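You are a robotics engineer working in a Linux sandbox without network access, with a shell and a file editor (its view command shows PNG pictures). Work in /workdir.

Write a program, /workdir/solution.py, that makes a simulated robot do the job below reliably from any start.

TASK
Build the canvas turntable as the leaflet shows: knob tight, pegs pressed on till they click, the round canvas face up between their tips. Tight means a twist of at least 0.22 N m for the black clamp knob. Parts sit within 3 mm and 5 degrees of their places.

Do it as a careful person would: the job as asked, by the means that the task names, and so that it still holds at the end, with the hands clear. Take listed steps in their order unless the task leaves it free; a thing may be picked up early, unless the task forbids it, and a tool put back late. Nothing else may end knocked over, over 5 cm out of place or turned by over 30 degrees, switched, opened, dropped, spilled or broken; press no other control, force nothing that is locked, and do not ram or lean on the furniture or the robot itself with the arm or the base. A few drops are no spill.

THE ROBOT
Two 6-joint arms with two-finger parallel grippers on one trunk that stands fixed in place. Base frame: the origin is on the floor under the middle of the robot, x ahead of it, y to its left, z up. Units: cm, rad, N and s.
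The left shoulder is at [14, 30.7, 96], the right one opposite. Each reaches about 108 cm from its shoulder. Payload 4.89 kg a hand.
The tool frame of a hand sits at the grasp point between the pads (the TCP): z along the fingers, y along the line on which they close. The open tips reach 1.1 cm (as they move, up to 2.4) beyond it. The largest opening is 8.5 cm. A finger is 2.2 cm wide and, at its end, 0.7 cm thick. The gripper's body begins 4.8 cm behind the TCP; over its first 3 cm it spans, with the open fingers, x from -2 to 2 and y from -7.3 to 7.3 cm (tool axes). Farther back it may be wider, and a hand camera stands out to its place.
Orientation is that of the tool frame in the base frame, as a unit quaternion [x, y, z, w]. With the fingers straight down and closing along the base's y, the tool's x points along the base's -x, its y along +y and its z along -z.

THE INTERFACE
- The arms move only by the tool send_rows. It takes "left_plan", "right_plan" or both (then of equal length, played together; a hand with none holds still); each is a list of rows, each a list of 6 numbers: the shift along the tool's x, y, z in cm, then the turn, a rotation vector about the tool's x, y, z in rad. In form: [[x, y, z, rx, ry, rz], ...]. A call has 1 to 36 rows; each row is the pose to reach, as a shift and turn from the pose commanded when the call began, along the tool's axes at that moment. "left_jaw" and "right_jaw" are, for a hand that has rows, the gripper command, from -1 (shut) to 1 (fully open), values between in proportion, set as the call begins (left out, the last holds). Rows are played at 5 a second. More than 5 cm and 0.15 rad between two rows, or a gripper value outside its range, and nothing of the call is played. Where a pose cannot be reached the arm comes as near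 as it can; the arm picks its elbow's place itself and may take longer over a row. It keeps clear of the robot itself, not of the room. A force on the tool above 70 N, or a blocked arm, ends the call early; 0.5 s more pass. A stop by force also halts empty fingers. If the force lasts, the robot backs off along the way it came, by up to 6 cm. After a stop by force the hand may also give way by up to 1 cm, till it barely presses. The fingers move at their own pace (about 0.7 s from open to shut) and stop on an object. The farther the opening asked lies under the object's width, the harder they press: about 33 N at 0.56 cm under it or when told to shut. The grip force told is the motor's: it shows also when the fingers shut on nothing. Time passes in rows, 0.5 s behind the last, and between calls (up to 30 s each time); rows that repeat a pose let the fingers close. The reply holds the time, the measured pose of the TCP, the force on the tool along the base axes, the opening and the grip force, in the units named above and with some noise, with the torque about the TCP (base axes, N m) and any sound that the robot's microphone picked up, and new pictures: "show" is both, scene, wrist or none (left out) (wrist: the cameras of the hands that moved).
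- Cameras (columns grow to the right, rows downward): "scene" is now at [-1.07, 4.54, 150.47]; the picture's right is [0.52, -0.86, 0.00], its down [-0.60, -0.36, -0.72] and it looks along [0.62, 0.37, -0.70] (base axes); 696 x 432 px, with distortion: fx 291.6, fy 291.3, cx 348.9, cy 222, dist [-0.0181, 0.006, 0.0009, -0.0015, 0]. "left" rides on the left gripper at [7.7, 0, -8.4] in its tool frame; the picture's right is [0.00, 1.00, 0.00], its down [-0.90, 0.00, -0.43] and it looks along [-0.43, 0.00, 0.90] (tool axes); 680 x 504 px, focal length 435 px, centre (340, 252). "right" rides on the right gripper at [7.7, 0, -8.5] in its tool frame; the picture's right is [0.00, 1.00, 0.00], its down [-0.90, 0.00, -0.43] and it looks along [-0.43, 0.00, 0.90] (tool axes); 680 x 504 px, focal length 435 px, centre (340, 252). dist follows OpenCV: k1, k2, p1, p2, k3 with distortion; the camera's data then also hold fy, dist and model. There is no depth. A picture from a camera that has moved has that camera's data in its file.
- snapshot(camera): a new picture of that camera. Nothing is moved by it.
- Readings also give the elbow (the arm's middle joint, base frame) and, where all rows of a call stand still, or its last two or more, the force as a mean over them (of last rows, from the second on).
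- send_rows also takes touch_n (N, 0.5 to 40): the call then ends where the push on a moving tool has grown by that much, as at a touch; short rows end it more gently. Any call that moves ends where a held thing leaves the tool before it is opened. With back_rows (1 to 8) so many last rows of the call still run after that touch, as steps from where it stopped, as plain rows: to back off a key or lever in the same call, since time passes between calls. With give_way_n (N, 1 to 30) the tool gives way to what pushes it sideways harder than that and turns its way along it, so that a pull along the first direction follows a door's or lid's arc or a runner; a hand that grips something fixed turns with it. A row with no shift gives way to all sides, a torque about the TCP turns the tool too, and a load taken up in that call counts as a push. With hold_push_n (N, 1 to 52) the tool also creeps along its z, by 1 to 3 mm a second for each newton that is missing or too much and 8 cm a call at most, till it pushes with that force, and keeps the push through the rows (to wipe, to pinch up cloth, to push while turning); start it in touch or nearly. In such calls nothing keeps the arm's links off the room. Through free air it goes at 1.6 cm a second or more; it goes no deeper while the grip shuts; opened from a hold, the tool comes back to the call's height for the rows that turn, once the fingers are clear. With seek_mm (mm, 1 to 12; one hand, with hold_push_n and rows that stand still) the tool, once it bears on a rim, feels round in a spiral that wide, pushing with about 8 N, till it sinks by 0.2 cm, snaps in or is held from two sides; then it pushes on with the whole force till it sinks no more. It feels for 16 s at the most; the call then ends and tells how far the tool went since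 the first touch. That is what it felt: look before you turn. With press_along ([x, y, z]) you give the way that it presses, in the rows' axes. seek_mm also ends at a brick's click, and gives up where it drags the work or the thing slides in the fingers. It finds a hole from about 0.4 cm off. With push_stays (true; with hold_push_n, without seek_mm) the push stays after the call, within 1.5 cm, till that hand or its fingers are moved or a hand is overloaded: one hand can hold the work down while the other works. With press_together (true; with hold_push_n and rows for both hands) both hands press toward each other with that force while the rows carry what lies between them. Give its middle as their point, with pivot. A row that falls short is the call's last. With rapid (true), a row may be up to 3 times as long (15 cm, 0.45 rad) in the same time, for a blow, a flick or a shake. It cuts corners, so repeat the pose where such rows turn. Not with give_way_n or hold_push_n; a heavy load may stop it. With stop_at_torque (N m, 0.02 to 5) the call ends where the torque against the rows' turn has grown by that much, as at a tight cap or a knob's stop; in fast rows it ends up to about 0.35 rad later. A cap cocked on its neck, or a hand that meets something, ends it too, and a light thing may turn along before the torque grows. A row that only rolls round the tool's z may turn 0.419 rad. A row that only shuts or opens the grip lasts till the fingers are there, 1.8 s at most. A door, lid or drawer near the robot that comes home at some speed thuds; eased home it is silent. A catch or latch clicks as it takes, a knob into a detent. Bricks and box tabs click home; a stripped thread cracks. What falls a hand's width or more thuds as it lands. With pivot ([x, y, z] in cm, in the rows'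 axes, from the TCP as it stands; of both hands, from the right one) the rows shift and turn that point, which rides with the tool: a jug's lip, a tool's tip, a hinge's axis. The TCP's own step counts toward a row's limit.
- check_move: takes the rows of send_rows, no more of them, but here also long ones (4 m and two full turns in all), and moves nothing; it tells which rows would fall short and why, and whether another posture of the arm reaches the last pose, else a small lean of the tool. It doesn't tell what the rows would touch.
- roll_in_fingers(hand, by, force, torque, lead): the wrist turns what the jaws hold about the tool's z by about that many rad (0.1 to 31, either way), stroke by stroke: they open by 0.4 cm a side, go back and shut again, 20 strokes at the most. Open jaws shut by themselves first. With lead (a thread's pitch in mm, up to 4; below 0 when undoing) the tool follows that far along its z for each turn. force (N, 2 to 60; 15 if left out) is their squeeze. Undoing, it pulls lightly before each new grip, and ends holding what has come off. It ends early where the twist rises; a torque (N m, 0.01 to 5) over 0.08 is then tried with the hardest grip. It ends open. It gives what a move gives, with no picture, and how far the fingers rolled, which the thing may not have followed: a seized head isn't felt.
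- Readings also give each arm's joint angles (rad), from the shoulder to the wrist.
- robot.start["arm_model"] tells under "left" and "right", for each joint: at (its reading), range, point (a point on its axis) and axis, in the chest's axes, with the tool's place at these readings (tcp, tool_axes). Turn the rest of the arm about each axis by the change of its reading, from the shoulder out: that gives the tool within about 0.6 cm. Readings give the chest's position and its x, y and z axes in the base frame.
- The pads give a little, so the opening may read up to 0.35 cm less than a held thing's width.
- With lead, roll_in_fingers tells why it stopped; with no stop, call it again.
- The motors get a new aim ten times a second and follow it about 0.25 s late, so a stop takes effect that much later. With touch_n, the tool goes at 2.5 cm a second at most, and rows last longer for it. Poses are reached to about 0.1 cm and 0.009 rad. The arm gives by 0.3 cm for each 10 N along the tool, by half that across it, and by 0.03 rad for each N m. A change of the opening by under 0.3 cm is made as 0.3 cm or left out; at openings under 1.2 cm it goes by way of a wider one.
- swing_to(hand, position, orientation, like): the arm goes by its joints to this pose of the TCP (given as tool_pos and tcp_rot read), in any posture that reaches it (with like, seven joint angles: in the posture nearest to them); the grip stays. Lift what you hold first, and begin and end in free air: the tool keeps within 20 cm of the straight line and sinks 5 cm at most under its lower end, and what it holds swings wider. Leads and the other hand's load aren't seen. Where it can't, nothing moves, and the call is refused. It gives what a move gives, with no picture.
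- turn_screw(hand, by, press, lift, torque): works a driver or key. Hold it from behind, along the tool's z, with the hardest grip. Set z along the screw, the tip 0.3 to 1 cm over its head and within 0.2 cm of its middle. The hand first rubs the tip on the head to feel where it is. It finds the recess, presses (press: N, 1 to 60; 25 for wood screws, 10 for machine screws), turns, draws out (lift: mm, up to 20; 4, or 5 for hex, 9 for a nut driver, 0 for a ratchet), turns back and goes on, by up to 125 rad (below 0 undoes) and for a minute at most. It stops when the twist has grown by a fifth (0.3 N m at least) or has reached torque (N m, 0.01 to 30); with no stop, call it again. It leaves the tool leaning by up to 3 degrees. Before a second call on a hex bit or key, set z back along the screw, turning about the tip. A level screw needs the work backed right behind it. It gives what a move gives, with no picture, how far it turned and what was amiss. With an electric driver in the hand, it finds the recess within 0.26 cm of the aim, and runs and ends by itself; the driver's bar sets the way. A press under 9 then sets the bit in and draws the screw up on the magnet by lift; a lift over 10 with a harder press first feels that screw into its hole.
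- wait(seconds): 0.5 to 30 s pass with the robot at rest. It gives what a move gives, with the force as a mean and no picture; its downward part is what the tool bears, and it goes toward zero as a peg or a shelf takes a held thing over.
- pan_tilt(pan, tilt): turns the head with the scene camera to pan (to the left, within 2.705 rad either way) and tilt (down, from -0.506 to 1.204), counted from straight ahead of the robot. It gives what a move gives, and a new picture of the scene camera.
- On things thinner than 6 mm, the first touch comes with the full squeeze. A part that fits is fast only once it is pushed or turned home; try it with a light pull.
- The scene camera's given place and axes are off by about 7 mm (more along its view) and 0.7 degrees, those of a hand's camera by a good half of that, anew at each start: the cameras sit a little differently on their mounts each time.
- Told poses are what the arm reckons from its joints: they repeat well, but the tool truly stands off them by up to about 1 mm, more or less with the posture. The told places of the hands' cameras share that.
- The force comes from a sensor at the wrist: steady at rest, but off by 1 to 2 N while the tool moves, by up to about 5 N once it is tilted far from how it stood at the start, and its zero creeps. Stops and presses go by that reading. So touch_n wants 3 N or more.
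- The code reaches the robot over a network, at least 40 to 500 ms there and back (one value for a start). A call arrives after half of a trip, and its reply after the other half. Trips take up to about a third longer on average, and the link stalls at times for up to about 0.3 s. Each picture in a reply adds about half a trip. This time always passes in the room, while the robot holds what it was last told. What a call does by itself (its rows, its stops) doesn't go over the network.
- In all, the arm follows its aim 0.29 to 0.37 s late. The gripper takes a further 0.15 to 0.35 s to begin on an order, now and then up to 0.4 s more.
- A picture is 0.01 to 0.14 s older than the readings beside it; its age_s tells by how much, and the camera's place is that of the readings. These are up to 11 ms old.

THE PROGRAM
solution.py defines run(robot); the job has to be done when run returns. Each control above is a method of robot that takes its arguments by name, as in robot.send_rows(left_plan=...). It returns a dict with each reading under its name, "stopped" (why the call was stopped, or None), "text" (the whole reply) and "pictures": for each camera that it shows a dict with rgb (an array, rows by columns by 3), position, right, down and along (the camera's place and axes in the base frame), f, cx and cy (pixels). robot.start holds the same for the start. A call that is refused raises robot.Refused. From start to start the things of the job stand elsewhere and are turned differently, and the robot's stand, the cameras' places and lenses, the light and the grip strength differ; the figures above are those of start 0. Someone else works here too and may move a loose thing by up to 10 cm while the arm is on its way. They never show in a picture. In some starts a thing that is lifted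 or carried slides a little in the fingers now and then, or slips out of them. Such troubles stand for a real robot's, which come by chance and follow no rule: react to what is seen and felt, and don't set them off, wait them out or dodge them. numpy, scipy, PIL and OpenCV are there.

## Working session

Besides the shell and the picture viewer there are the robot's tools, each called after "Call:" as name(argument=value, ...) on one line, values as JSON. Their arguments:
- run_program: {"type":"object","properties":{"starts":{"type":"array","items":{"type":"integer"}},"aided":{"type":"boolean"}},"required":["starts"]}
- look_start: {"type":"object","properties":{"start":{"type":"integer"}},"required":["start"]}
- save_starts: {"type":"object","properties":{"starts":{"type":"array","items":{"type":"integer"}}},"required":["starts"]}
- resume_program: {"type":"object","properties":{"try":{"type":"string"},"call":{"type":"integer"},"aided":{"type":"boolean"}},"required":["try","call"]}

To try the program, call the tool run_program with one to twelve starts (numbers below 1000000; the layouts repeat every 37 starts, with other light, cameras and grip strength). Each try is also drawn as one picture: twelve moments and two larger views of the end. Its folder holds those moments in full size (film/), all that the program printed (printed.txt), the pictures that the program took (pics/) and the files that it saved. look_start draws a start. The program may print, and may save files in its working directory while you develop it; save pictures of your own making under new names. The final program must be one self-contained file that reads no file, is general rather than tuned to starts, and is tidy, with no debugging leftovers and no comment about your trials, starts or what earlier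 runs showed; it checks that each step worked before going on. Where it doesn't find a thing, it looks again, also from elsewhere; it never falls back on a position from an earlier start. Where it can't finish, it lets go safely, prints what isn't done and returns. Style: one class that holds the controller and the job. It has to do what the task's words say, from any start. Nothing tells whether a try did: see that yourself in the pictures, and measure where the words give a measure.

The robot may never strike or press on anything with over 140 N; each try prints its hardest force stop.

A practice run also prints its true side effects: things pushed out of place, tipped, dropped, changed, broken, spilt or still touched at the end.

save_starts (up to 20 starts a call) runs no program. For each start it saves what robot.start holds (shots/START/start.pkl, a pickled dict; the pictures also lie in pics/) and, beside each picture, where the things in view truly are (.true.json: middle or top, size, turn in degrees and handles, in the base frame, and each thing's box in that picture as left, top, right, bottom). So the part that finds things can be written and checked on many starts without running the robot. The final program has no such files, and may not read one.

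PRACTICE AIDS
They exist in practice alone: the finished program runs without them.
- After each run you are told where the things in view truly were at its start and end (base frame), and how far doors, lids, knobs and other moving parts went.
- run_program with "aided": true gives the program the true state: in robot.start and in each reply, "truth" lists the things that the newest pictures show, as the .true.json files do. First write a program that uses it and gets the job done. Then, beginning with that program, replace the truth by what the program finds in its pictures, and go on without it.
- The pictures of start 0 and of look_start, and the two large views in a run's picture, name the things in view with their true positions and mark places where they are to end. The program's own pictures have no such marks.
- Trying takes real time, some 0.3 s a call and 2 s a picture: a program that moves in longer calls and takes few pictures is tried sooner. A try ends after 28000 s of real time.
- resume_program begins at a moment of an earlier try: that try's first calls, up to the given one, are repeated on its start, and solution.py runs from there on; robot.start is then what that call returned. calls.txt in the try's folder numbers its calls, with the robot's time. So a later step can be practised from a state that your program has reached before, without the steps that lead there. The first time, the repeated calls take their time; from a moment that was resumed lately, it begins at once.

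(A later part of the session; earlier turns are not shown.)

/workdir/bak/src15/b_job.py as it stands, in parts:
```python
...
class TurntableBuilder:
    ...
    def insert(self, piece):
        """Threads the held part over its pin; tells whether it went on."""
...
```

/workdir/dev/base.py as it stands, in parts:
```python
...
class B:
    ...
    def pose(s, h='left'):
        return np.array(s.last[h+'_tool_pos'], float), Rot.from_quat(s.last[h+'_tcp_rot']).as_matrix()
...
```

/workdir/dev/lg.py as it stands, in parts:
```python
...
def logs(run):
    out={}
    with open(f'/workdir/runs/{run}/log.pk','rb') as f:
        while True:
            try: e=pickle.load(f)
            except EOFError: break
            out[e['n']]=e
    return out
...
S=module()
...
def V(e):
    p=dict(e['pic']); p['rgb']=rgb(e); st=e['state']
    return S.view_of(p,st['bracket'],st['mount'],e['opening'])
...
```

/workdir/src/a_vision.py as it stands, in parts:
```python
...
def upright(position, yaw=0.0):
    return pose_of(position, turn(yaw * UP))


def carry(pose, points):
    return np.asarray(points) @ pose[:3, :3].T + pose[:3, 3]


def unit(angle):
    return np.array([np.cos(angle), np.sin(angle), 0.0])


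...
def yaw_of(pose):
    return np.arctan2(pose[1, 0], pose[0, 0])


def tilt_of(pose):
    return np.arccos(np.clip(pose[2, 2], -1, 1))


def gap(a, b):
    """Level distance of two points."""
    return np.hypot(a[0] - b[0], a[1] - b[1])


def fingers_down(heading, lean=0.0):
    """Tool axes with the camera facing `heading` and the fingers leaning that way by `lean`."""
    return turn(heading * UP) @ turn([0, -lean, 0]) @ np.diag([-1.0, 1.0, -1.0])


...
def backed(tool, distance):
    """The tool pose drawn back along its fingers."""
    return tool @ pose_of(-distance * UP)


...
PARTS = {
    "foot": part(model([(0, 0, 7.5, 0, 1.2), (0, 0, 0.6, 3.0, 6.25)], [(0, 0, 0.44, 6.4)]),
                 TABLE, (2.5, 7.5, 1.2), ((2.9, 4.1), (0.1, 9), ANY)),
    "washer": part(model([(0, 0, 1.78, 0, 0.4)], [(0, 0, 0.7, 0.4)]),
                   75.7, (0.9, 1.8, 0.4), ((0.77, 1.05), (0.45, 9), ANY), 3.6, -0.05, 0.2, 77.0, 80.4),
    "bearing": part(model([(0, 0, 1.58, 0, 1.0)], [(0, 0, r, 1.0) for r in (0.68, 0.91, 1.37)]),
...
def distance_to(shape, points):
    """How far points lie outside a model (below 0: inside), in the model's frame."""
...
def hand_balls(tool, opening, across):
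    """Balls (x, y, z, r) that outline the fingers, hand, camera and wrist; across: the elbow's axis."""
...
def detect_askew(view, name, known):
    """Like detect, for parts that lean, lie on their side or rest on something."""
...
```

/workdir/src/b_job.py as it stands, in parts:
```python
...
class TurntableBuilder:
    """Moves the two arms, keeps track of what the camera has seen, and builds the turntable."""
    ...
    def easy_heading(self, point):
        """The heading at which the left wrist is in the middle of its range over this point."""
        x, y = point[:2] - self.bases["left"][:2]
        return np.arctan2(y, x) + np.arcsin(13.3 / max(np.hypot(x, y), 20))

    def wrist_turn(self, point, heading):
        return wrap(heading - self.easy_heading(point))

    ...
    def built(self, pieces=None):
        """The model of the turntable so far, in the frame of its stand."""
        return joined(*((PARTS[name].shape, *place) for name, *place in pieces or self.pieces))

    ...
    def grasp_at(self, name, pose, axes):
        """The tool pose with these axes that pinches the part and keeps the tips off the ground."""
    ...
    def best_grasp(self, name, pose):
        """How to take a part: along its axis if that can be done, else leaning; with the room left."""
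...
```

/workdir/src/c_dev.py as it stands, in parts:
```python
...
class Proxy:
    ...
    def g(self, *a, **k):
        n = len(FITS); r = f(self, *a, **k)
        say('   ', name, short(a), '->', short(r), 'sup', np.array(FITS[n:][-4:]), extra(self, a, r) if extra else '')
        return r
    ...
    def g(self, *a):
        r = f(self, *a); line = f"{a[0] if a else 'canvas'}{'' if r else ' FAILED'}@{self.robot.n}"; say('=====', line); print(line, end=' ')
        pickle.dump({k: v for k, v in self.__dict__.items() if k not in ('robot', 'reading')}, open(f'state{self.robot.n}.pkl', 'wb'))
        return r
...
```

```bash
cd /workdir; sed -n 420,905p src/b_job.py
```

```text
        room.append(np.where(radii > 0, centres[:, 2] - BOARD, 2))
        room.append(np.hypot(*(centres - self.bases["left"])[:, :2].T) - 6)
        room = (np.min(room, 0) - radii).reshape(len(tools), -1).min(1)
        worth = np.minimum(room, 2) - costs - 10 * (room < 0.15)
        for index, tool in enumerate(tools):
            wrist = abs(self.wrist_turn(tool[:3, 3], yaw_of(tool) + np.pi))
            worth[index] -= 0.3 * wrist + 20 * (wrist > 2.75 - 0.5 * (np.pi - tilt_of(tool)))
            worth[index] -= sum(1.5 for other in self.blocked if gap(other[:3, 3], tool[:3, 3]) < 2
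                                and abs(other[:3, 1] @ tool[:3, 1]) > 0.85)
        return tools[worth.argmax()], room[worth.argmax()]

    def grasp_at(self, name, pose, axes):
        """The tool pose with these axes that pinches the part and keeps the tips off the ground."""
        part = PARTS[name]
        tips = carry(pose, part.pinch * UP) + (part.pinch - part.grip) * axes[:, 2]
        lowest = extent(part.shape, pose)[0][2]
        floor = max(lowest + min(part.grip, 0.08), (BOARD if lowest > BOARD - 0.3 else TABLE) + 0.08)
        corner = tips[2] - np.abs(axes[2, :2]) @ (1.1, part.width / 2 + 1)
        return backed(pose_of(tips + max(floor - corner, 0) * UP, axes), finger_reach(part.width))

    def best_grasp(self, name, pose):
        """How to take a part: along its axis if that can be done, else leaning; with the room left."""
        count = {"arm": 2, "platter": 4}.get(name, 24)
        if count == 24:
            way = np.arctan2(pose[2, 1], pose[2, 0]) if tilt_of(pose) > 0.02 else (
                self.easy_heading(pose[:3, 3]) - yaw_of(pose))
            pose = pose @ upright((0, 0, 0), way)
        tools, costs = [], []
        for lean in (0, 0.6, -0.6, -0.8, -1.0)[:1 if name == "platter" else 5]:
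            for heading in 2 * np.pi * np.arange(count) / count:
                axes = pose[:3, :3] @ fingers_down(heading, lean)
                if axes[2, 2] < -0.5:
                    tools.append(self.grasp_at(name, pose, axes))
                    costs.append(4 * (lean != 0) + abs(lean) + 5 * abs(axes[2, 1]))
        if not tools:
            raise RuntimeError(f"the {name} lies upside down")
        return self.roomiest(name, pose, tools, np.array(costs))

    def grasp(self, name):
        """Closes the fingers on a loose part; tells whether it got that far."""
        part, pose = PARTS[name], self.find(name)
        goal, room = self.best_grasp(name, pose)
        if room < 0.15 and self.make_room(name, pose):
            return False
        if name != "arm":
            pose = pose @ upright((0, 0, 0), yaw_of(np.linalg.inv(pose) @ goal) + np.pi)
        hover = 5.0 if name == "peg" else 3.5
        if self.travel(backed(goal, hover)):
            view = self.look()
            view.blockers += [(self.built(), self.stand), (RACK, self.rack)]
            slack = float(tilt_of(pose) > 0 or pose[2, 3] not in (part.rest, BOARD, TABLE))
            pose = sweep(view, part.shape, pose, [0.3, 0.3, 0.3 * slack, 0, 0, 0])
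            pose, support = fit(view, part.shape, pose, [1, 1, 0.3 * slack, 0.03 * slack, 0.03 * slack,
                                                         0.03 * (name in ("arm", "platter"))])
            if support < 0.45:
                return False
            goal = self.grasp_at(name, pose, self.tool[:3, :3])
            if self.move(goal, 0.5, touch_n=5):
                self.move(backed(self.tool, 0.1))
        if np.linalg.norm(self.tool[:3, 3] - goal[:3, 3]) > 0.3 + 0.6 * (part.pinch - part.grip):
            self.blocked.append(goal)
            self.move(backed(self.tool, hover))
            return False
        self.set_opening(0)
        grip = np.linalg.inv(self.tool) @ pose
        grip[1, 3] = 0
        self.held = SimpleNamespace(name=name, grip=grip)
        self.forget(name, pose)
        return True

    def vacant(self, names):
        """The places where parts of these kinds were laid out and nothing lies now."""
        return [home for name in names for home in self.homes[name] if all(
            gap(home[:3, 3], pose[:3, 3]) > 3.5 for places in self.loose.values() for pose in places)]

    def set_down(self):
        """Stands the held part upright on a vacant place of its kind, to be taken anew."""
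        name, grip = self.held.name, self.held.grip
        shape, tools, places = PARTS[name].shape, [], []
        for home in self.vacant([name]) or self.homes[name]:
            for yaw in np.arange(0, 6.28, np.pi if name == "arm" else np.pi / 12):
                pose = home @ upright((0, 0, 0), yaw)
                shift = np.mean(extent(shape, home), 0) - np.mean(extent(shape, pose), 0)
                places.append(pose_of(shift) @ pose)
                tools.append(places[-1] @ np.linalg.inv(grip))
        goal = self.roomiest(name, self.stand, tools, 0)[0]
        self.travel(raised(goal, 3))
        self.move(raised(goal, -0.4), 0.3, touch_n=4)
        self.release()
        self.loose[name].append(goal @ grip)
        self.move(backed(self.tool, 5), 1.5)

    def make_room(self, name, pose):
        """Frees a part that the fingers can't get round; tells whether it tried."""
        if gap(pose[:3, 3], self.rack[:3, 3]) < 12 and self.shift_canvas():
            return True
        homes = self.vacant(("bearing", "ring", "knob"))
        if name == "peg" or tilt_of(pose) > 0.1 or abs(pose[2, 3] - BOARD) > 0.3 or not homes:
            return False
        way = min((home[:3, 3] - pose[:3, 3] for home in homes), key=np.linalg.norm) * (1, 1, 0)
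        way *= min(1, 8 / np.linalg.norm(way))
        axes = fingers_down(np.arctan2(-way[1], -way[0]), 0.35)
        top = backed(pose_of(carry(pose, PARTS[name].face[2] * UP), axes), 2.4)
        self.travel(backed(top, 2), opening=0)
        self.move(backed(top, -1), 0.3, touch_n=4)
        start = self.tool
        self.play(stretch(start, pose_of(way) @ start, 0.4), hold_push_n=5,
                  press_along=(-UP @ start[:3, :3]).tolist())
        self.move(backed(self.tool, 3), 1.0)
        self.forget(name, pose)
        self.lost = self.tool
        return True

    def shift_canvas(self):
        """Slides the canvas along its rack, off what lies under it; tells whether it did."""
        if not self.loose["canvas"] or gap(self.loose["canvas"][0][:3, 3], self.rack[:3, 3]) > 2:
            return False
        start, end = (pose_of(carry(self.rack, (along, 0, 7.8)), fingers_down(yaw_of(self.rack)))
                      for along in (-10, -3.4))
        self.travel(raised(start, 2), opening=0)
        self.move(start, 0.5, touch_n=5)
        self.move(end, 0.4, touch_n=10)
        self.move(start, 1.5)
        self.loose["canvas"] = [upright(carry(self.rack, (5.3, 0, PARTS["canvas"].rest - TABLE)))]
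        return True

    # Putting on

    def next_piece(self, name):
        """Where the next part of this kind belongs: (name, height, radius, bearing) on the stand."""
        radius = {"arm": ARM_RADIUS, "peg": STUD_RADIUS}.get(name, 0.0)
        taken = [piece[3] for piece in self.pieces if piece[0] == name]
        options = [(name, PARTS[name].seat - TABLE, radius, row)
                   for row in (ROWS if radius else [0.0]) if row not in taken]
        begun = [piece for piece in options if self.held and self.on_pin(piece)]
        if name == "arm" and not begun:
            back = np.pi * (self.held.grip[0, 0] > 0)
            return min(options, key=lambda piece: abs(self.wrist_turn(
                self.stand[:3, 3], yaw_of(self.stand) + piece[3] + back)))
        return (begun + options)[0]

    def place_of(self, piece):
        """A piece's pose; a round part is turned to the gap between two arms that faces the robot."""
        name, height, radius, bearing = piece
        point, yaw = carry(self.stand, radius * unit(bearing) + height * UP), yaw_of(self.stand)
        return upright(point, yaw + bearing if name == "arm" else self.gap_heading())

    def gap_heading(self):
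        easy = self.easy_heading(self.stand[:3, 3])
        return easy + wrap(yaw_of(self.stand) - easy, np.pi / 2)

    def target(self, view, piece):
        """The pose at which the held part has to end; a peg goes by the arm that carries it."""
        seat = self.place_of(piece)
        if piece[0] == "peg":
            arm = self.place_of(("arm", PARTS["arm"].seat - TABLE, ARM_RADIUS, piece[3]))
            view.blockers.append((self.built([p for p in self.pieces if p[0] in ("ring", "knob")]),
                                  self.stand))
            arm, support = fit(view, PARTS["arm"].shape, arm, [0.1, 0.1, 0, 0, 0, 0.02])
            if support > 0.5:
                seat[:2, 3] = carry(arm, [STUD_RADIUS - ARM_RADIUS, 0, 0])[:2]
        return seat

    def holding(self, pose):
        """The tool pose at which the held part has this pose."""
        return pose @ np.linalg.inv(self.held.grip)

    @property
    def carried(self):
        """The pose of the held part."""
        return self.tool @ self.held.grip

    def on_pin(self, piece):
        """Whether the held part is threaded over its pin."""
        now, seat = self.carried, self.place_of(piece)
        return (gap(now[:3, 3], seat[:3, 3]) < 0.4 and tilt_of(now) < 0.15
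                and now[2, 3] < PARTS[piece[0]].pin + 0.1
                and (piece[0] != "arm" or abs(wrap(yaw_of(now) - yaw_of(seat))) < 0.15))

    def thread(self, piece):
        """Brings the held part over its pin and lowers it till it touches; tells whether it got there."""
        part = PARTS[piece[0]]
        heading = yaw_of(self.holding(self.place_of(piece))) + np.pi
        seat = self.target(self.look_at_turntable(heading, piece[2] * unit(piece[3])), piece)
        for _ in range(3):
            if self.move(self.holding(raised(seat, part.pin + 0.5 - part.seat)), 2.5, touch_n=8):
                return False
            self.measure_grip(self.look())
            now = self.carried
            if gap(now[:3, 3], seat[:3, 3]) < 0.25 and tilt_of(now) < 0.03:
                break
        self.idle_force = self.reading["left_ft_force"][2]
        above = pose_of(np.r_[seat[:2, 3] - now[:2, 3], part.pin - now[2, 3]]) @ self.tool
        depths = np.r_[np.arange(-0.35, 0.6, 0.08), np.arange(0.7, part.pin - part.seat + 0.5, 0.25)]
        self.play([raised(above, -depth) for depth in depths], touch_n=4)
        return True

    def work_down(self, name):
        """Pushes, twists and wiggles the held part down its pin; tells whether it went all the way."""
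        part = PARTS[name]
        enough = part.seat + {"washer": 0.5, "peg": 0.5}.get(name, 0.17)
        tries = [(10, 0, 0), (10, 0, 2), (10, 0, 4)]
        if name not in ("arm", "peg"):
            tries = [(5, 0, 0)] + 5 * [(5, 0.11, 0)] + [(8, 0, 2)] + 5 * [(8, -0.11, 0)] + [(10, 0, 4)]
        for force, twist, seek in tries:
            before = self.carried
            if before[2, 3] < enough:
                break
            self.push(force, goal=turned(self.tool, twist * UP, before[:3, 3]) if twist else None,
                      **{"seek_mm": seek} if seek else {})
            if enough < self.carried[2, 3] < before[2, 3] - 0.3 and name != "peg":
                self.move(raised(self.tool, part.seat - 0.3 - self.carried[2, 3]), 0.25, touch_n=5)
        return self.carried[2, 3] < enough

    def click_peg(self, piece):
        """Presses the held peg till it clicks, leaning outward as the platter gives under it."""
        lean = 0.04 * unit(yaw_of(self.stand) + piece[3] + np.pi / 2)
        self.push(28, rows=6, goal=turned(self.tool, lean, np.r_[self.carried[:2, 3], 79.4]))
        for force in (40, 50):
            if not self.clicked:
                self.push(force, rows=6)

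    def release(self):
        width, self.held = PARTS[self.held.name].width, None
        self.set_opening(width + 1.3)

    def seated(self, piece):
        """Looks whether the part lies in its place on the turntable, from a second side if need be."""
        name, before, others = piece[0], self.stand, self.built()
        self.pieces.append(piece)
        point = carry(self.stand, 0.5 * piece[2] * unit(piece[3]))
        point[2] = 85.7 if name == "canvas" else 81.2 if self.has("platter") else 78.4
        lean = 0.1 if name == "peg" else 0.0
        for aside, height in ((0, 22), (0.6, 26)):
            self.travel(viewpoint(point, self.gap_heading() + aside, height, 5))
            view = self.look()
            if self.follow(view) or self.follow(view, wide=True):
                view.blockers.append((others, self.stand))
                seat = self.place_of(piece)
                pose = sweep(view, PARTS[name].shape, seat, [0.1, 0.1, 0, lean, lean, 0])
                pose, support = fit(view, PARTS[name].shape, pose, [0.2, 0.2, 0.2, 0.03, 0.03, 0.02])
                if (support > 0.45 and gap(pose[:3, 3], seat[:3, 3]) < 0.3 and tilt_of(pose) < 0.07 + lean
                        and abs(pose[2, 3] - seat[2, 3]) < 0.5 and face_colour(view, name, pose) > 0.3):
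                    return True
            self.stand = before
        self.lost = self.place_of(self.pieces.pop())
        return False

    def add(self, name):
        """Fetches a part and puts it on; tells whether it is in its place."""
        if not self.grasp(name):
            return False
        piece, self.clicked = self.next_piece(name), False
        threaded = self.on_pin(piece)
        if not threaded:
            self.move(backed(self.tool, 4), 1.0)
            if not self.measure_grip(self.look()) or self.held.grip[2, 2] > -0.92:
                self.set_down()
                return False
            if name == "platter":
                x, y, _ = self.stand[:3, 3] - self.bases["right"]
                self.stand = upright(self.stand[:3, 3], np.arctan2(y, x) - ROWS[0])
        for _ in range(4):
            if (threaded or self.thread(piece)) and self.work_down(name):
                break
            self.ease_off()
            self.move(raised(self.tool, 3), 1.0)
            threaded = False
        else:
            self.set_down()
            return False
        if name == "peg":
            self.click_peg(piece)
        self.ease_off()
        if name == "platter":
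            self.stand = upright(self.stand[:3, 3], yaw_of(self.stand) + wrap(
                yaw_of(self.carried) - yaw_of(self.stand), np.pi / 2))
        self.release()
        if name == "knob":
            self.tighten()
            piece = (name, KNOB_HEIGHT - TABLE, 0.0, 0.0)
        if name == "peg" and not self.clicked:
            print("A peg was pressed hard, but no click was heard.")
        return self.seated(piece)

    # The knob

    def steady_platter(self):
        """Sets the right hand's fingers loosely on both sides of the arm that points toward it."""
        x, y, _ = self.stand[:3, 3] - self.bases["right"]
        heading = np.arctan2(y, x) + wrap(yaw_of(self.stand) + ROWS[0] - np.arctan2(y, x), np.pi / 2)
        axes = fingers_down(heading, 0.9)
        tips = np.r_[self.stand[:2, 3], 81.25] - 8.4 * unit(heading)
        goal = pose_of(tips - 2.35 * axes[:, 2], axes)
        self.steadying = True
        self.move(pose_of(goal[:3, 3] - 16 * unit(heading) + 14 * UP, axes), hand="right", opening=5.0)
        self.move(raised(goal, 3), 2.5, hand="right")
        self.move(goal, 0.5, hand="right", touch_n=5)
        if self.tools["right"][2, 3] > goal[2, 3] + 0.45:
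            raise RuntimeError("the right hand can't get at the platter")
        self.set_opening(2.6, "right")

    def free_platter(self):
        if self.steadying:
            self.set_opening(5.0, "right")
            tool = self.tools["right"]
            back = -14 * unit(yaw_of(tool) + np.pi) + 14 * UP
            away = pose_of(tool[:3, 3] + back, tool[:3, :3])
            self.play(stretch(tool, raised(tool, 3), 1.5) + stretch(raised(tool, 3), away), "right")
            self.park_right_hand()
            self.steadying = False

    def roll(self, angle, step, lead=0.0, **options):
        """Turns the tool about its own axis, following a thread; tells whether it was stopped."""
        count = int(np.ceil(abs(angle) / step))
        angles = angle * np.arange(1, count + 1) / count
        return self.send([[0, 0, lead * a / (2 * np.pi), 0, 0, a] for a in angles], **options)

    def turn_left_over(self):
        """How far the left wrist can still turn clockwise."""
        return self.reading["left_joint angles"][6] + 2.8

    def regrip_knob(self):
        self.set_opening(5.4)
        self.roll(self.turn_left_over() - 5.6, 0.39)
        self.set_opening(0)

    def tighten(self):
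        """Screws the knob down, stroke by stroke, until the wrist feels the twist."""
        knob, axis = PARTS["knob"], self.stand[:3, 3]
        height = knob.seat + knob.grip + finger_reach(knob.width)
        self.move(pose_of(np.r_[axis[:2], height], fingers_down(self.gap_heading())), 1.0)
        self.steady_platter()
        self.regrip_knob()
        self.push(5, rows=3)
        for _ in range(14):
            if self.roll(self.turn_left_over(), 0.3, THREAD_PITCH, stop_at_torque=0.15):
                break
            self.regrip_knob()
        else:
            raise RuntimeError("the knob turns without getting tight")
        twist = 0.0
        for _ in range(25):
            if self.turn_left_over() < 0.15:
                self.regrip_knob()
            angle = np.clip(KNOB_TWIST - twist, 0.04, 0.14)
            self.send([[0, 0, 0, 0, 0, angle * share] for share in (0.3, 0.6, 1, 1, 1)])
            twist = self.reading["left_moment"][2]
            if twist > KNOB_TWIST:
                break
        else:
            raise RuntimeError("the knob doesn't get tight")
        self.set_opening(5.6)
        self.move(raised(self.tool, 5), 2.0)
        self.free_platter()

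    # The canvas

    @staticmethod
    def sideways(heading, dip=0.0):
        """Tool axes with one finger above the other, the camera on the right."""
        return fingers_down(heading, np.pi / 2 - dip) @ turn(-np.pi / 2 * UP)

    def fingers_down_again(self):
        """Draws a level hand back, lifts it and swings it into its usual posture."""
        if abs(self.tool[2, 1]) > 0.8:
            back = backed(self.tool, 4.6)
            high = pose_of(np.r_[back[:2, 3], 99.0], self.sideways(np.arctan2(*back[1::-1, 2]), 0.4))
            self.play(stretch(self.tool, back, 1.0) + stretch(back, high, 2.0) + [high])
            point = np.r_[self.stand[:2, 3], 103.0]
            self.swing(pose_of(point, fingers_down(self.easy_heading(point))),
                       [-0.35, 0.1, 0, 1.8, 1.9, 1.57, 0])

    def canvas_heading(self):
        """A heading through a gap between two pegs that keeps the wrist away from the trunk."""
        x, y, _ = self.stand[:3, 3] - self.bases["left"]
        wanted = np.arctan2(y, x) + 0.45
        off = wrap(yaw_of(self.stand) - wanted, np.pi / 2)
        return wanted + off - np.clip(off, -0.22, 0.22)

    def pick_canvas(self):
        """Takes the canvas by its faces, from its rack or off the pegs; tells whether it is held."""
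        pose = self.find("canvas")
        if pose[2, 3] < PARTS["canvas"].rest - 1.5:
            raise RuntimeError("the canvas lies flat, where no finger gets under it")
        heading, dip = yaw_of(self.rack) - 0.09, 0.31
        if gap(pose[:3, 3], self.stand[:3, 3]) < 10:
            self.look_at_turntable(self.gap_heading())
            heading, dip = self.canvas_heading(), 0.1
        ahead, axes, level = unit(heading), self.sideways(heading, dip), self.sideways(heading)
        bite = carry(pose, 0.8 * UP + (-6.25 * ahead + 0.5 * unit(heading + np.pi / 2)) @ pose[:3, :3])
        goal = backed(pose_of(bite, axes), 0.75)
        before = pose_of(-4.8 * ahead) @ goal
        start = np.r_[62.0, bite[1], 104.0]
        self.travel(pose_of(start, fingers_down(self.easy_heading(start))), opening=3.6)
        self.swing(pose_of(np.r_[before[:2, 3], 99.0], self.sideways(heading, 0.31)),
                   [0.15, 0.7, 0, 1.6, 0.5, -2.3, -1.35])
        self.move(raised(before, 3))
        self.move(before, 0.6, touch_n=6)
        view = self.look()
        seen = sweep(view, PARTS["canvas"].shape, pose, [0.5, 0.5, 0.2, 0, 0, 0])
        seen, support = fit(view, PARTS["canvas"].shape, seen, [0.2, 0.2, 0.1, 0.01, 0.01, 0])
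        if support < 0.3 or self.move(goal, 0.5, touch_n=6):
            return False
        self.set_opening(0)
        grip = np.linalg.inv(pose_of(axes=self.sideways(0))) @ pose_of((6.8, -0.5, -0.8))
        self.held = SimpleNamespace(name="canvas", grip=grip)
        self.loose["canvas"] = []
        self.move(backed(pose_of(bite + 3.5 * UP, level), 0.75), 0.4)
        return True

    def lay_canvas(self, piece):
        """Lowers the held canvas between the tips of the pegs, feeling round if it lands on one."""
        pegs = self.built([other for other in self.pieces if other[0] in ("ring", "knob", "peg")])
        self.move(raised(self.tool, 96 - self.tool[2, 3]), 1.5)
        for height in (8.0, 3.5, 1.8):
            self.move(self.holding(upright(self.place_of(piece)[:3, 3] + height * UP,
                                           self.canvas_heading())), 2.5)
            view = self.look()
            self.measure_grip(view)
            stand = sweep(view, pegs, best_turn(view, pegs, self.stand) if height > 5 else self.stand,
                          [0.3, 0.3, 0.2, 0, 0, 0.03])
            stand, support = fit(view, pegs, stand, [1, 1, 0.3, 0, 0, 0.05])
            if support > 0.4:
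                self.stand = upright(np.r_[stand[:2, 3], TABLE], yaw_of(stand))
        seat = self.place_of(piece)[:3, 3]
        goal = pose_of(seat - self.carried[:3, 3]) @ self.tool
        offsets = [0 * UP] + [radius * unit(yaw_of(self.stand) + angle) for radius in (0.3, 0.6)
                              for angle in np.pi / 4 * np.array([0, 4, 2, 6, 1, 5, 3, 7])]
        for offset in offsets:
            self.move(pose_of(offset + 1.5 * UP) @ goal, 0.5)
            self.play([pose_of(offset + height * UP) @ goal for height in np.arange(1.4, -0.6, -0.12)],
                      touch_n=3)
            if self.carried[2, 3] < seat[2] + 0.5:
                break
            self.play([raised(self.tool, 0.6)])
        self.release()
        self.fingers_down_again()

    def add_canvas(self):
        """Fetches the canvas and lays it on the pegs; tells whether it is in its place."""
        piece = self.next_piece("canvas")
        if not self.pick_canvas():
            return False
        self.lay_canvas(piece)
        return self.seated(piece)

    # The whole job

    def attempt(self, name):
        try:
            return self.add_canvas() if name == "canvas" else self.add(name)
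        except InterruptedError as slip:
            print(slip)
            return False

    def build(self):
        self.park_right_hand()
        self.find_foot()
        self.survey()
        while self.to_do:
            if not any(self.attempt(self.to_do[0]) for _ in range(8)):
                raise RuntimeError(f"the {self.to_do[0]} won't go into its place")
            self.to_do.pop(0)

    def let_go(self):
        """Leaves both hands empty and clear of the work."""
        with suppress(InterruptedError):
            if self.held and self.held.name == "canvas":
                self.lay_canvas(self.next_piece("canvas"))
            elif self.held:
                self.set_down()
        self.fingers_down_again()
        self.set_opening(max(self.reading["left_opening"], 5.6))
        self.move(backed(self.tool, 6))
        self.free_platter()


def run(robot):
    builder = TurntableBuilder(robot)
    try:
        builder.build()
        print("The turntable is built.")
    except (RuntimeError, robot.Refused) as trouble:
        print(f"Stopped: {trouble}. Not done: {', '.join(builder.to_do)}.")
        builder.let_go()
```

```bash
cd /workdir; cat src/c_dev.py; cat dev/lg.py; cat dev/mkres.py; ls dev runs
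```

```text
# ---- development harness (not part of the final program)
import pickle, time, traceback, sys
np.set_printoptions(precision=2, suppress=True, linewidth=200)
LOG = []; OUT = open('trace.txt', 'w'); STATE = {}
def say(*a):
    print(*a, file=OUT); OUT.flush()
def where():
    f = sys._getframe(2); names = []
    while f:
        if f.f_code.co_name in TurntableBuilder.__dict__ and f.f_code.co_name not in ('send', 'play', 'look', 'build'): names.append(f.f_code.co_name)
        f = f.f_back
    return '<'.join(names[:3])
class Proxy:
    def __init__(s, r): s.r = r; s.start = r.start; s.Refused = r.Refused; s.n = 0; s.last = r.start; s.out = open('log.pk', 'wb')
    def __getattr__(s, name):
        def call(**kw):
            s.n += 1
            if s.n > STATE.get('max', 1500): raise KeyboardInterrupt
            x = getattr(s.r, name)(**kw); w = where()
            if name == 'snapshot':
                pic = dict(x['pictures'][kw['camera']]); pic['png'] = cv2.imencode('.png', pic.pop('rgb'))[1]
                b = STATE['b']
                pickle.dump(dict(n=s.n, where=w, pic=pic, truth=x.get('truth'), opening=s.last['left_opening'], state={k: v for k, v in b.__dict__.items() if k not in ('robot', 'reading')}), s.out); s.out.flush()
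                STATE['truth'] = x.get('truth'); say(f'#{s.n} LOOK {w}')
            else:
                s.last = x; h = 'right' if 'right_plan' in kw else 'left'
                ex = [l[:110] for l in x['text'].split('\n') if not l.startswith(('left_', 'right_', 'chest', 'head ', 'clock', 'left joints', 'right joints'))]
                op = {k: (round(v, 2) if isinstance(v, float) else v) for k, v in kw.items() if not k.endswith('plan') and k not in ('press_along', 'position', 'orientation', 'like')}
                say(f"#{s.n} t{x['clock']} {w} n{len(kw.get(h+'_plan', []))} {op or ''} {h[0]}{x[h+'_tool_pos']} F{x[h+'_ft_force']} Mz{x[h+'_moment'][2]} w{x[h+'_opening']} j7 {x[h+'_joint angles'][6]}", *ex)
            return x
        return call
def short(v):
    if isinstance(v, np.ndarray) and v.shape == (4, 4): return f'P{v[:3,3]} yaw{np.degrees(yaw_of(v)):.1f} tilt{np.degrees(min(tilt_of(v),np.pi-tilt_of(v))):.1f}'
    if isinstance(v, (tuple, list)): return '(' + ' '.join(short(x) for x in v) + ')'
    if isinstance(v, SimpleNamespace): return '~'
    if isinstance(v, float): return f'{v:.2f}'
    return str(v)
FITS = []
_fit = fit
def fit(*a, **k):
    r = _fit(*a, **k); FITS.append(r[1]); return r
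def tr(name):
    t = STATE.get('truth') or []
    return [(x['centre'], x['yaw'], x['tilt']) for x in t if x['name'].endswith(' ' + name)]
def spy(name, extra=None):
    f = getattr(TurntableBuilder, name)
    def g(self, *a, **k):
        n = len(FITS); r = f(self, *a, **k)
        say('   ', name, short(a), '->', short(r), 'sup', np.array(FITS[n:][-4:]), extra(self, a, r) if extra else '')
        return r
    setattr(TurntableBuilder, name, g)
def grip_info(s, a, r):
    g = s.held.grip; p = a[0].tool @ g; t = min(tr(s.held.name) or [([0, 0, 0],)], key=lambda x: np.linalg.norm(x[0] - p[:3, 3]))
    return f'grip {g[:3,3]} tilt {np.degrees(g[:3,2]).round(1)[:2] if s.held.name!="canvas" else np.degrees(g[:3,2]).round(1)[::2]} at {p[:3,3]} true {t}'
spy('measure_grip', grip_info); spy('follow', lambda s, a, r: f'{short(s.stand)} true {tr("foot")} {tr("platter") if s.has("platter") else ""}')
spy('find', lambda s, a, r: min(tr(a[0]) or [([0, 0, 0],)], key=lambda x: np.linalg.norm(x[0] - r[:3, 3])))
spy('target'); spy('work_down', lambda s, a, r: round(s.carried[2, 3], 2)); spy('seated', lambda s, a, r: tr(a[0][0])); spy('grasp'); spy('pick_canvas'); spy('best_grasp'); spy('make_room'); spy('shift_canvas'); spy('set_down')
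spy('calibrate', lambda s, a, r: f'{s.mount[:3,3]} {np.degrees(Rotation.from_matrix(s.mount[:3,:3]).as_rotvec())}')
spy('survey', lambda s, a, r: {k: [p[:3, 3].round(1).tolist() for p in v] for k, v in s.loose.items()})
def summary(name):
    f = getattr(TurntableBuilder, name)
    def g(self, *a):
        r = f(self, *a); line = f"{a[0] if a else 'canvas'}{'' if r else ' FAILED'}@{self.robot.n}"; say('=====', line); print(line, end=' ')
        pickle.dump({k: v for k, v in self.__dict__.items() if k not in ('robot', 'reading')}, open(f'state{self.robot.n}.pkl', 'wb'))
        return r
    setattr(TurntableBuilder, name, g)
summary('attempt')
_init = TurntableBuilder.__init__
def __init(self, robot):
    _init(self, robot); STATE['b'] = self
TurntableBuilder.__init__ = __init
_run = run
def run(robot):
    try: _run(Proxy(robot))
    except BaseException: say(traceback.format_exc()); print(traceback.format_exc()[-600:])
DEFAULTS = {'blocked': []}
import pickle, sys, numpy as np, cv2
sys.path.insert(0,'/workdir')
def logs(run):
    out={}
    with open(f'/workdir/runs/{run}/log.pk','rb') as f:
        while True:
            try: e=pickle.load(f)
            except EOFError: break
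            out[e['n']]=e
    return out
def rgb(e): return cv2.imdecode(e['pic']['png'],1)
def crop(e,point,half,scale):
    p=e['pic']; R=np.c_[p['right'],p['down'],p['along']]; cam=np.eye(4); cam[:3,:3]=R; cam[:3,3]=p['position']; cam=cam@e['state']['mount']
    l=(np.array(point)-cam[:3,3])@cam[:3,:3]; u=l[:2]/l[2]*p['f']+(p['cx'],p['cy'])
    M=np.array([[scale,0,half*scale-u[0]*scale],[0,scale,half*scale-u[1]*scale]])
    return cv2.warpAffine(rgb(e),M,(2*half*scale,2*half*scale),flags=cv2.INTER_CUBIC)
def save(ims,name='/workdir/v.png',cols=3):
    h=max(i.shape[0] for i in ims); w=max(i.shape[1] for i in ims); rows=(len(ims)+cols-1)//cols
    o=np.zeros((rows*h,min(cols,len(ims))*w,3),np.uint8)
    for k,i in enumerate(ims): o[k//cols*h:k//cols*h+i.shape[0],k%cols*w:k%cols*w+i.shape[1]]=i
    cv2.imwrite(name,o[...,::-1])
import importlib.util
def module():
    src=open('/workdir/src/a_vision.py').read()+open('/workdir/src/b_job.py').read()
    import types; m=types.ModuleType('sol'); exec(compile(src,'sol','exec'),m.__dict__); return m
S=module()
np.set_printoptions(precision=2,suppress=True,linewidth=200)
def V(e):
    p=dict(e['pic']); p['rgb']=rgb(e); st=e['state']
    return S.view_of(p,st['bracket'],st['mount'],e['opening'])
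def overlay(e,v,items,point,half,scale):
    im=crop(e,point,half,scale); u=S.project(v,np.array(point,float))
    for shape,pose in items:
        px,nm,_=S.edge_samples(v,shape,pose)
        for p in (px-u+half)*scale: cv2.circle(im,(int(round(p[0])),int(round(p[1]))),1,(0,255,0),-1)
    return im
def bright(im,g=0.6): return (255*(im/255.)**g).astype(np.uint8)
"""usage: mkres.py RUN N body.py  -> builds solution.py that resumes with the builder state of look N (or stateN.pkl)"""
import sys, pickle, base64, os, subprocess
sys.path.insert(0,'/workdir/dev')
run,n,body=sys.argv[1],int(sys.argv[2]),sys.argv[3]
f=f'/workdir/runs/{run}/state{n}.pkl'
if os.path.exists(f): st=pickle.load(open(f,'rb'))
else:
    from lg import logs
    st=logs(run)[n]['state']
open('/tmp/extra.py','w').write(f'''
BLOB={base64.b64encode(pickle.dumps(st))!r}
{open(body).read()}
def run(robot):
    import base64
    try:
        p=Proxy(robot); p.n={n}
        b=TurntableBuilder.__new__(TurntableBuilder); b.__dict__.update(DEFAULTS); b.__dict__.update(pickle.loads(base64.b64decode(BLOB))); b.robot=p; STATE['b']=b
        b.take(p.wait(seconds=0.5)); body(b)
    except BaseException: say(traceback.format_exc()); print(traceback.format_exc()[-600:])
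''')
subprocess.run(['./mk.sh','dev','/tmp/extra.py'],cwd='/workdir')
dev:
base.py
cal0.py
col.py
e1.py
e2.py
e3.py
e4.py
e5.py
e6.py
e7.py
e8.py
fix0.npy
geo0.py
ins.py
kin.py
lg.py
m2.py
mkres.py
mont.py
mounts.pkl
prof.py
t1.py
t2.py
t3.py
t4.py
t5.py
t6.py
t7.py
top.py

runs:
002_start1
004_start0
005_start0
006_start0
007_start0
008_start0
009_start0
010_start0
011_start0
012_start38
012_start42
012_start47
012_start51
012_start58
012_start63
012_start68
012_start72
013_start38
013_start42
013_start47
013_start51
014_start39
014_start40
014_start41
014_start43
014_start44
014_start45
014_start46
014_start47
014_start48
014_start49
014_start50
014_start51
015_start51
```

```bash
cd /workdir; mkdir -p bak/src16 && cp src/* bak/src16/; cat > dev/s1.py <<'EOF'
import sys, time, pickle; sys.path.insert(0,'/workdir/dev')
from lg import *
import glob
for run in ['014_start45','014_start49','014_start40']:
    L=logs(run); ns=sorted(L)
    e=[L[n] for n in ns if 'calibrate' not in L[n]['where'] and 'survey' not in L[n]['where'] and 'find_foot' not in L[n]['where']][0]
    st=e['state']; b=S.TurntableBuilder.__new__(S.TurntableBuilder); b.__dict__.update(st); b.blocked=[]
    c=b.loose['canvas'][0][:3,3]; b.rack=S.upright((c[0],c[1],S.TABLE),b.rack_heading); b.homes={k:list(v) for k,v in b.loose.items()}
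    print(run, e['n'], e['where'], b.stand[:3,3])
    for name,ps in b.loose.items():
        if name=='canvas': continue
        for p in ps:
            t=time.process_time(); g,room=b.best_grasp(name,p); t=time.process_time()-t
            print(f'  {name} {p[:3,3]} -> {g[:3,3]} lean {np.degrees(np.pi-S.tilt_of(g)):.0f} wrist {b.wrist_turn(g[:3,3],S.yaw_of(g)+np.pi):.2f} room {room:.2f} t {t:.2f}')
    v=V(e)
    for name in ('washer','arm','peg','platter'):
        t=time.process_time(); r=S.detect_askew(v,name,[]); print('  askew',name,len(r),f'{time.process_time()-t:.1f}s')
EOF
python3 dev/s1.py
```

```text
014_start45 22 find<pick<add [66.45 49.47 74.  ]
  washer [42.51 81.7  75.76] -> [43.33 80.92 78.2 ] lean 34 wrist -1.81 room 2.00 t 0.07
  bearing [72.65 33.44 74.91] -> [72.65 33.44 77.41] lean 0 wrist 0.00 room 1.80 t 0.07
  platter [51.85 73.73 75.78] -> [51.85 73.73 81.18] lean 0 wrist -0.50 room 2.00 t 0.01
  arm [40.14 63.35 75.64] -> [40.14 63.35 78.09] lean 0 wrist -0.12 room 1.29 t 0.01
  arm [42.65 58.24 75.73] -> [42.65 58.24 78.18] lean 0 wrist 0.02 room 1.40 t 0.01
  arm [31.27 69.79 75.63] -> [31.27 69.79 78.08] lean 0 wrist -0.42 room -2.45 t 0.01
  arm [36.34 67.2  75.61] -> [36.34 67.2  78.07] lean 0 wrist -0.26 room 0.78 t 0.01
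  ring [78.12 27.81 74.82] -> [78.12 27.81 76.92] lean 0 wrist 0.26 room 1.97 t 0.07
  knob [84.2  21.59 74.83] -> [84.2  21.59 77.67] lean 0 wrist -1.31 room 2.00 t 0.07
  peg [67.91 27.52 74.86] -> [67.91 27.52 78.23] lean 0 wrist -0.26 room 2.00 t 0.07
  peg [71.7  23.66 74.87] -> [71.7  23.66 78.23] lean 0 wrist -0.26 room 2.00 t 0.07
  peg [79.25 15.92 74.85] -> [79.25 15.92 78.21] lean 0 wrist 0.00 room 2.00 t 0.07
  peg [75.47 19.79 74.86] -> [75.47 19.79 78.22] lean 0 wrist -0.26 room 2.00 t 0.07
  askew washer 10 0.9s
  askew arm 0 1.2s
  askew peg 0 0.0s
  askew platter 0 4.2s
014_start49 22 find<pick<add [66.14 47.29 74.  ]
  washer [43.49 80.45 75.76] -> [44.47 79.89 78.19] lean 34 wrist -1.55 room 1.97 t 0.07
  bearing [70.91 31.19 74.9 ] -> [70.91 31.19 77.4 ] lean 0 wrist 0.00 room 2.00 t 0.07
  platter [52.89 72.55 75.74] -> [52.89 72.55 81.14] lean 0 wrist -0.47 room 2.00 t 0.01
  arm [32.33 68.47 75.59] -> [32.33 68.47 78.05] lean 0 wrist -0.37 room -2.36 t 0.01
  arm [43.79 57.   75.74] -> [43.79 57.   78.19] lean 0 wrist 0.07 room 1.42 t 0.01
  arm [41.24 62.08 75.63] -> [41.24 62.08 78.08] lean 0 wrist -0.07 room 1.27 t 0.01
  arm [37.43 65.92 75.61] -> [37.43 65.92 78.06] lean 0 wrist -0.21 room 1.06 t 0.01
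  ring [76.64 25.81 74.81] -> [76.64 25.81 76.9 ] lean 0 wrist 0.26 room 1.74 t 0.06
  knob [82.94 19.85 74.84] -> [82.94 19.85 77.68] lean 0 wrist -1.31 room 2.00 t 0.06
  peg [66.44 25.08 74.88] -> [66.44 25.08 78.24] lean 0 wrist -0.26 room 2.00 t 0.07
  peg [70.38 21.38 74.86] -> [70.38 21.38 78.23] lean 0 wrist 0.00 room 2.00 t 0.07
  peg [74.32 17.69 74.88] -> [74.32 17.69 78.24] lean 0 wrist 0.00 room 2.00 t 0.06
  peg [78.25 13.98 74.84] -> [78.25 13.98 78.2 ] lean 0 wrist 0.00 room 2.00 t 0.06
  askew washer 10 0.8s
  askew arm 0 0.0s
  askew peg 0 0.0s
  askew platter 0 4.2s
014_start40 22 find<pick<add [65.4  47.15 74.  ]
  washer [41.4  81.44 75.75] -> [42.41 80.92 78.19] lean 34 wrist -1.55 room 2.00 t 0.07
  bearing [72.52 33.6  74.88] -> [72.52 33.6  77.39] lean 0 wrist -0.26 room 1.86 t 0.07
  platter [51.49 74.42 75.66] -> [51.49 74.42 81.06] lean 0 wrist -0.42 room 2.00 t 0.01
  arm [31.39 68.48 75.66] -> [31.39 68.48 78.12] lean 0 wrist -0.30 room -0.41 t 0.01
  arm [40.85 62.92 75.72] -> [40.85 62.92 78.17] lean 0 wrist 0.00 room 1.32 t 0.01
  arm [43.84 58.08 75.75] -> [43.84 58.08 78.2 ] lean 0 wrist 0.14 room 1.35 t 0.01
  arm [36.69 66.39 75.65] -> [36.69 66.39 78.11] lean 0 wrist -0.14 room 1.31 t 0.01
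  ring [77.72 27.74 74.79] -> [77.72 27.74 76.88] lean 0 wrist 0.26 room 1.82 t 0.07
  knob [83.46 21.22 74.87] -> [83.46 21.22 77.71] lean 0 wrist -1.31 room 2.00 t 0.07
  peg [67.49 27.95 74.89] -> [67.49 27.95 78.25] lean 0 wrist -0.26 room 2.00 t 0.07
  peg [71.07 23.91 74.9 ] -> [71.07 23.91 78.26] lean 0 wrist -0.26 room 2.00 t 0.06
  peg [78.23 15.8  74.85] -> [78.23 15.8  78.21] lean 0 wrist -0.26 room 2.00 t 0.06
  peg [74.66 19.86 74.88] -> [74.66 19.86 78.25] lean 0 wrist -0.26 room 2.00 t 0.06
  askew washer 10 0.8s
  askew arm 4 3.7s
  askew peg 0 0.0s
  askew platter 0 3.9s
```

```bash
cd /workdir; cat > dev/s2.py <<'EOF'
import sys, time, pickle; sys.path.insert(0,'/workdir/dev')
from lg import *
run='014_start45'
L=logs(run); e=L[22]
st=e['state']; b=S.TurntableBuilder.__new__(S.TurntableBuilder); b.__dict__.update(st); b.blocked=[]
c=b.loose['canvas'][0][:3,3]; b.rack=S.upright((c[0],c[1],S.TABLE),b.rack_heading); b.homes={k:list(v) for k,v in b.loose.items()}
print(b.bases, b.rack_heading)
def dbg(name,pose,tool):
    balls=S.hand_balls(tool,S.PARTS[name].width+1.4,S.unit(b.easy_heading(S.backed(tool,24.2)[:3,3])+np.pi/2))
    things=[('built',b.built(),b.stand),('rack',S.RACK,b.rack),('bounds',S.BOUNDS,b.rack)]+[(k,S.PARTS[k].shape,p) for k,ps in b.loose.items() for p in ps if k!=name or S.gap(p[:3,3],pose[:3,3])>2]
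    for n,sh,p in things:
        d=S.distance_to(sh,S.carry(np.linalg.inv(p),balls[:,:3]))-balls[:,3]
        if d.min()<2: print('  ',n,d.min().round(2),d.argmin(),len(d),balls[d.argmin()])
    d=np.hypot(*(balls[:,:3]-b.bases['left'])[:,:2].T)-6-balls[:,3]; print('   base',d.min(),d.argmin(),balls[d.argmin()])
p=b.loose['washer'][0]; dbg('washer',p,b.grasp_at('washer',p,S.fingers_down(b.easy_heading(p[:3,3]))))
p=b.loose['arm'][2]; dbg('arm',p,b.best_grasp('arm',p)[0])
EOF
python3 dev/s2.py; cat dev/kin.py | head -40
```

```text
{'left': array([ 6., 42.,  0.]), 'right': array([  6., -42.,   0.])} 0.7734973527799132
   bounds -4.76 65 66 [ 26.58  78.92 102.17   6.  ]
   platter 0.58 38 66 [46.16 78.14 79.12  0.  ]
   base 30.272150957194093 65 [ 26.58  78.92 102.17   6.  ]
   bounds -2.45 65 66 [ 15.78  65.15 102.28   6.  ]
   arm 1.35 20 66 [34.36 68.2  77.32  0.  ]
   base 13.132382496864931 65 [ 15.78  65.15 102.28   6.  ]
import numpy as np, pickle
from scipy.spatial.transform import Rotation as Rot
from scipy.optimize import least_squares
np.set_printoptions(precision=2,suppress=True,linewidth=200)
st=pickle.load(open('/workdir/shots/0/start.pkl','rb'))
def fk(h,q):
    m=st['arm_model'][h]; R=np.eye(3); t=np.array([0,0,96.]); pts=[]
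    for a,p,q0,qi in zip(m['axis'],m['point'],m['at'],q):
        p=np.array(p); pts.append(R@p+t)
        if not any(a): continue
        Q=Rot.from_rotvec(np.array(a)*(qi-q0)).as_matrix()
        t=t+R@(p-Q@p); R=R@Q
    return R@np.array(m['tcp'])+t, R@np.array(m['tool_axes']).T, np.array(pts)
def ik(h,p,R,q0):
    rg=np.array(st['arm_model'][h]['range']); ix=[0,1,3,4,5,6]
    def full(x): q=np.zeros(7); q[ix]=x; return q
    def f(x):
        a,B,_=fk(h,full(x)); return np.r_[a-p,30*Rot.from_matrix(R.T@B).as_rotvec()]
    o=least_squares(f,np.clip(np.array(q0)[ix],rg[ix,0]+1e-3,rg[ix,1]-1e-3),bounds=(rg[ix,0],rg[ix,1]))
    return full(o.x),np.linalg.norm(o.fun)
def down(yaw, tilt=0.0, roll=0.):
    return Rot.from_euler('z', yaw).as_matrix() @ Rot.from_euler('y', -tilt).as_matrix() @ np.diag([-1., 1., -1.])@Rot.from_euler('z', roll).as_matrix()
if __name__=='__main__':
    r=np.radians
    for F in [(68.9,50.5),(68,53.7),(66,55.2),(70,56),(58.7,47.3),(57.6,51.3)]:
        for t in (45,52,60):
          for dh in (0,):
            hd=np.arctan2(F[1]+42,F[0]-6)+r(dh); R=down(hd,r(t))
            p=np.r_[np.array(F)-8.3*np.array([np.cos(hd),np.sin(hd)]),81.4]-2.35*R[:,2]
            q,e=ik('right',p,R,[.8,1,0,.6,2,1.57,0]); print(F,t,round(np.degrees(hd)),q,round(e,2),fk('right',q)[2][4])
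    for hd in (10,20,30,45):
      for roll in (90,-90):
        for t,c,z in ((75,(88.4,35.3),79.9),(90,(64,50),86.5),(90,(57.6,51.3),86.5)):
            R=down(r(hd),r(t),r(roll)); p=np.r_[np.array(c)-6.8*np.array([np.cos(r(hd)),np.sin(r(hd))]),z]
            q,e=ik('left',p,R,[0,0,0,2,.4,-1.57,-np.sign(roll)*1.57]); P=fk('left',q)[2]; print(hd,roll,t,c,q,round(e,2),P[4],P[5])
```

View /workdir/start0/pics/000_scene.png

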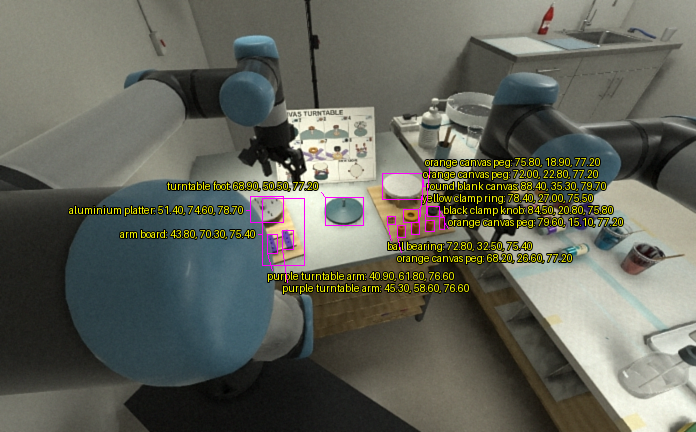

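```bash
cd /workdir; ls runs/014_start45 runs/014_start45/film; cat start0/pics/000_scene.json | head -40
```

```text
runs/014_start45:
calls.txt
film
film.png
log.pk
pics
printed.txt
solution.py
state101.pkl
state117.pkl
state133.pkl
state149.pkl
state208.pkl
state233.pkl
state258.pkl
state283.pkl
state309.pkl
state336.pkl
state37.pkl
state53.pkl
state69.pkl
state85.pkl
trace.txt

runs/014_start45/film:
00_0s.png
01_28s.png
02_78s.png
03_99s.png
04_130s.png
05_190s.png
06_247s.png
07_345s.png
08_427s.png
09_533s.png
10_740s.png
11_795s.png
{"position": [-1.07, 4.54, 150.47], "right": [0.5157, -0.8568, 0.0], "down": [-0.5957, -0.3585, -0.7188], "along": [0.6158, 0.3707, -0.6952], "f": 291.6, "cx": 348.9, "cy": 222.0, "fy": 291.3, "dist": [-0.0181, 0.006, 0.0009, -0.0015, 0], "model": "radial", "age_s": 0.024}
```

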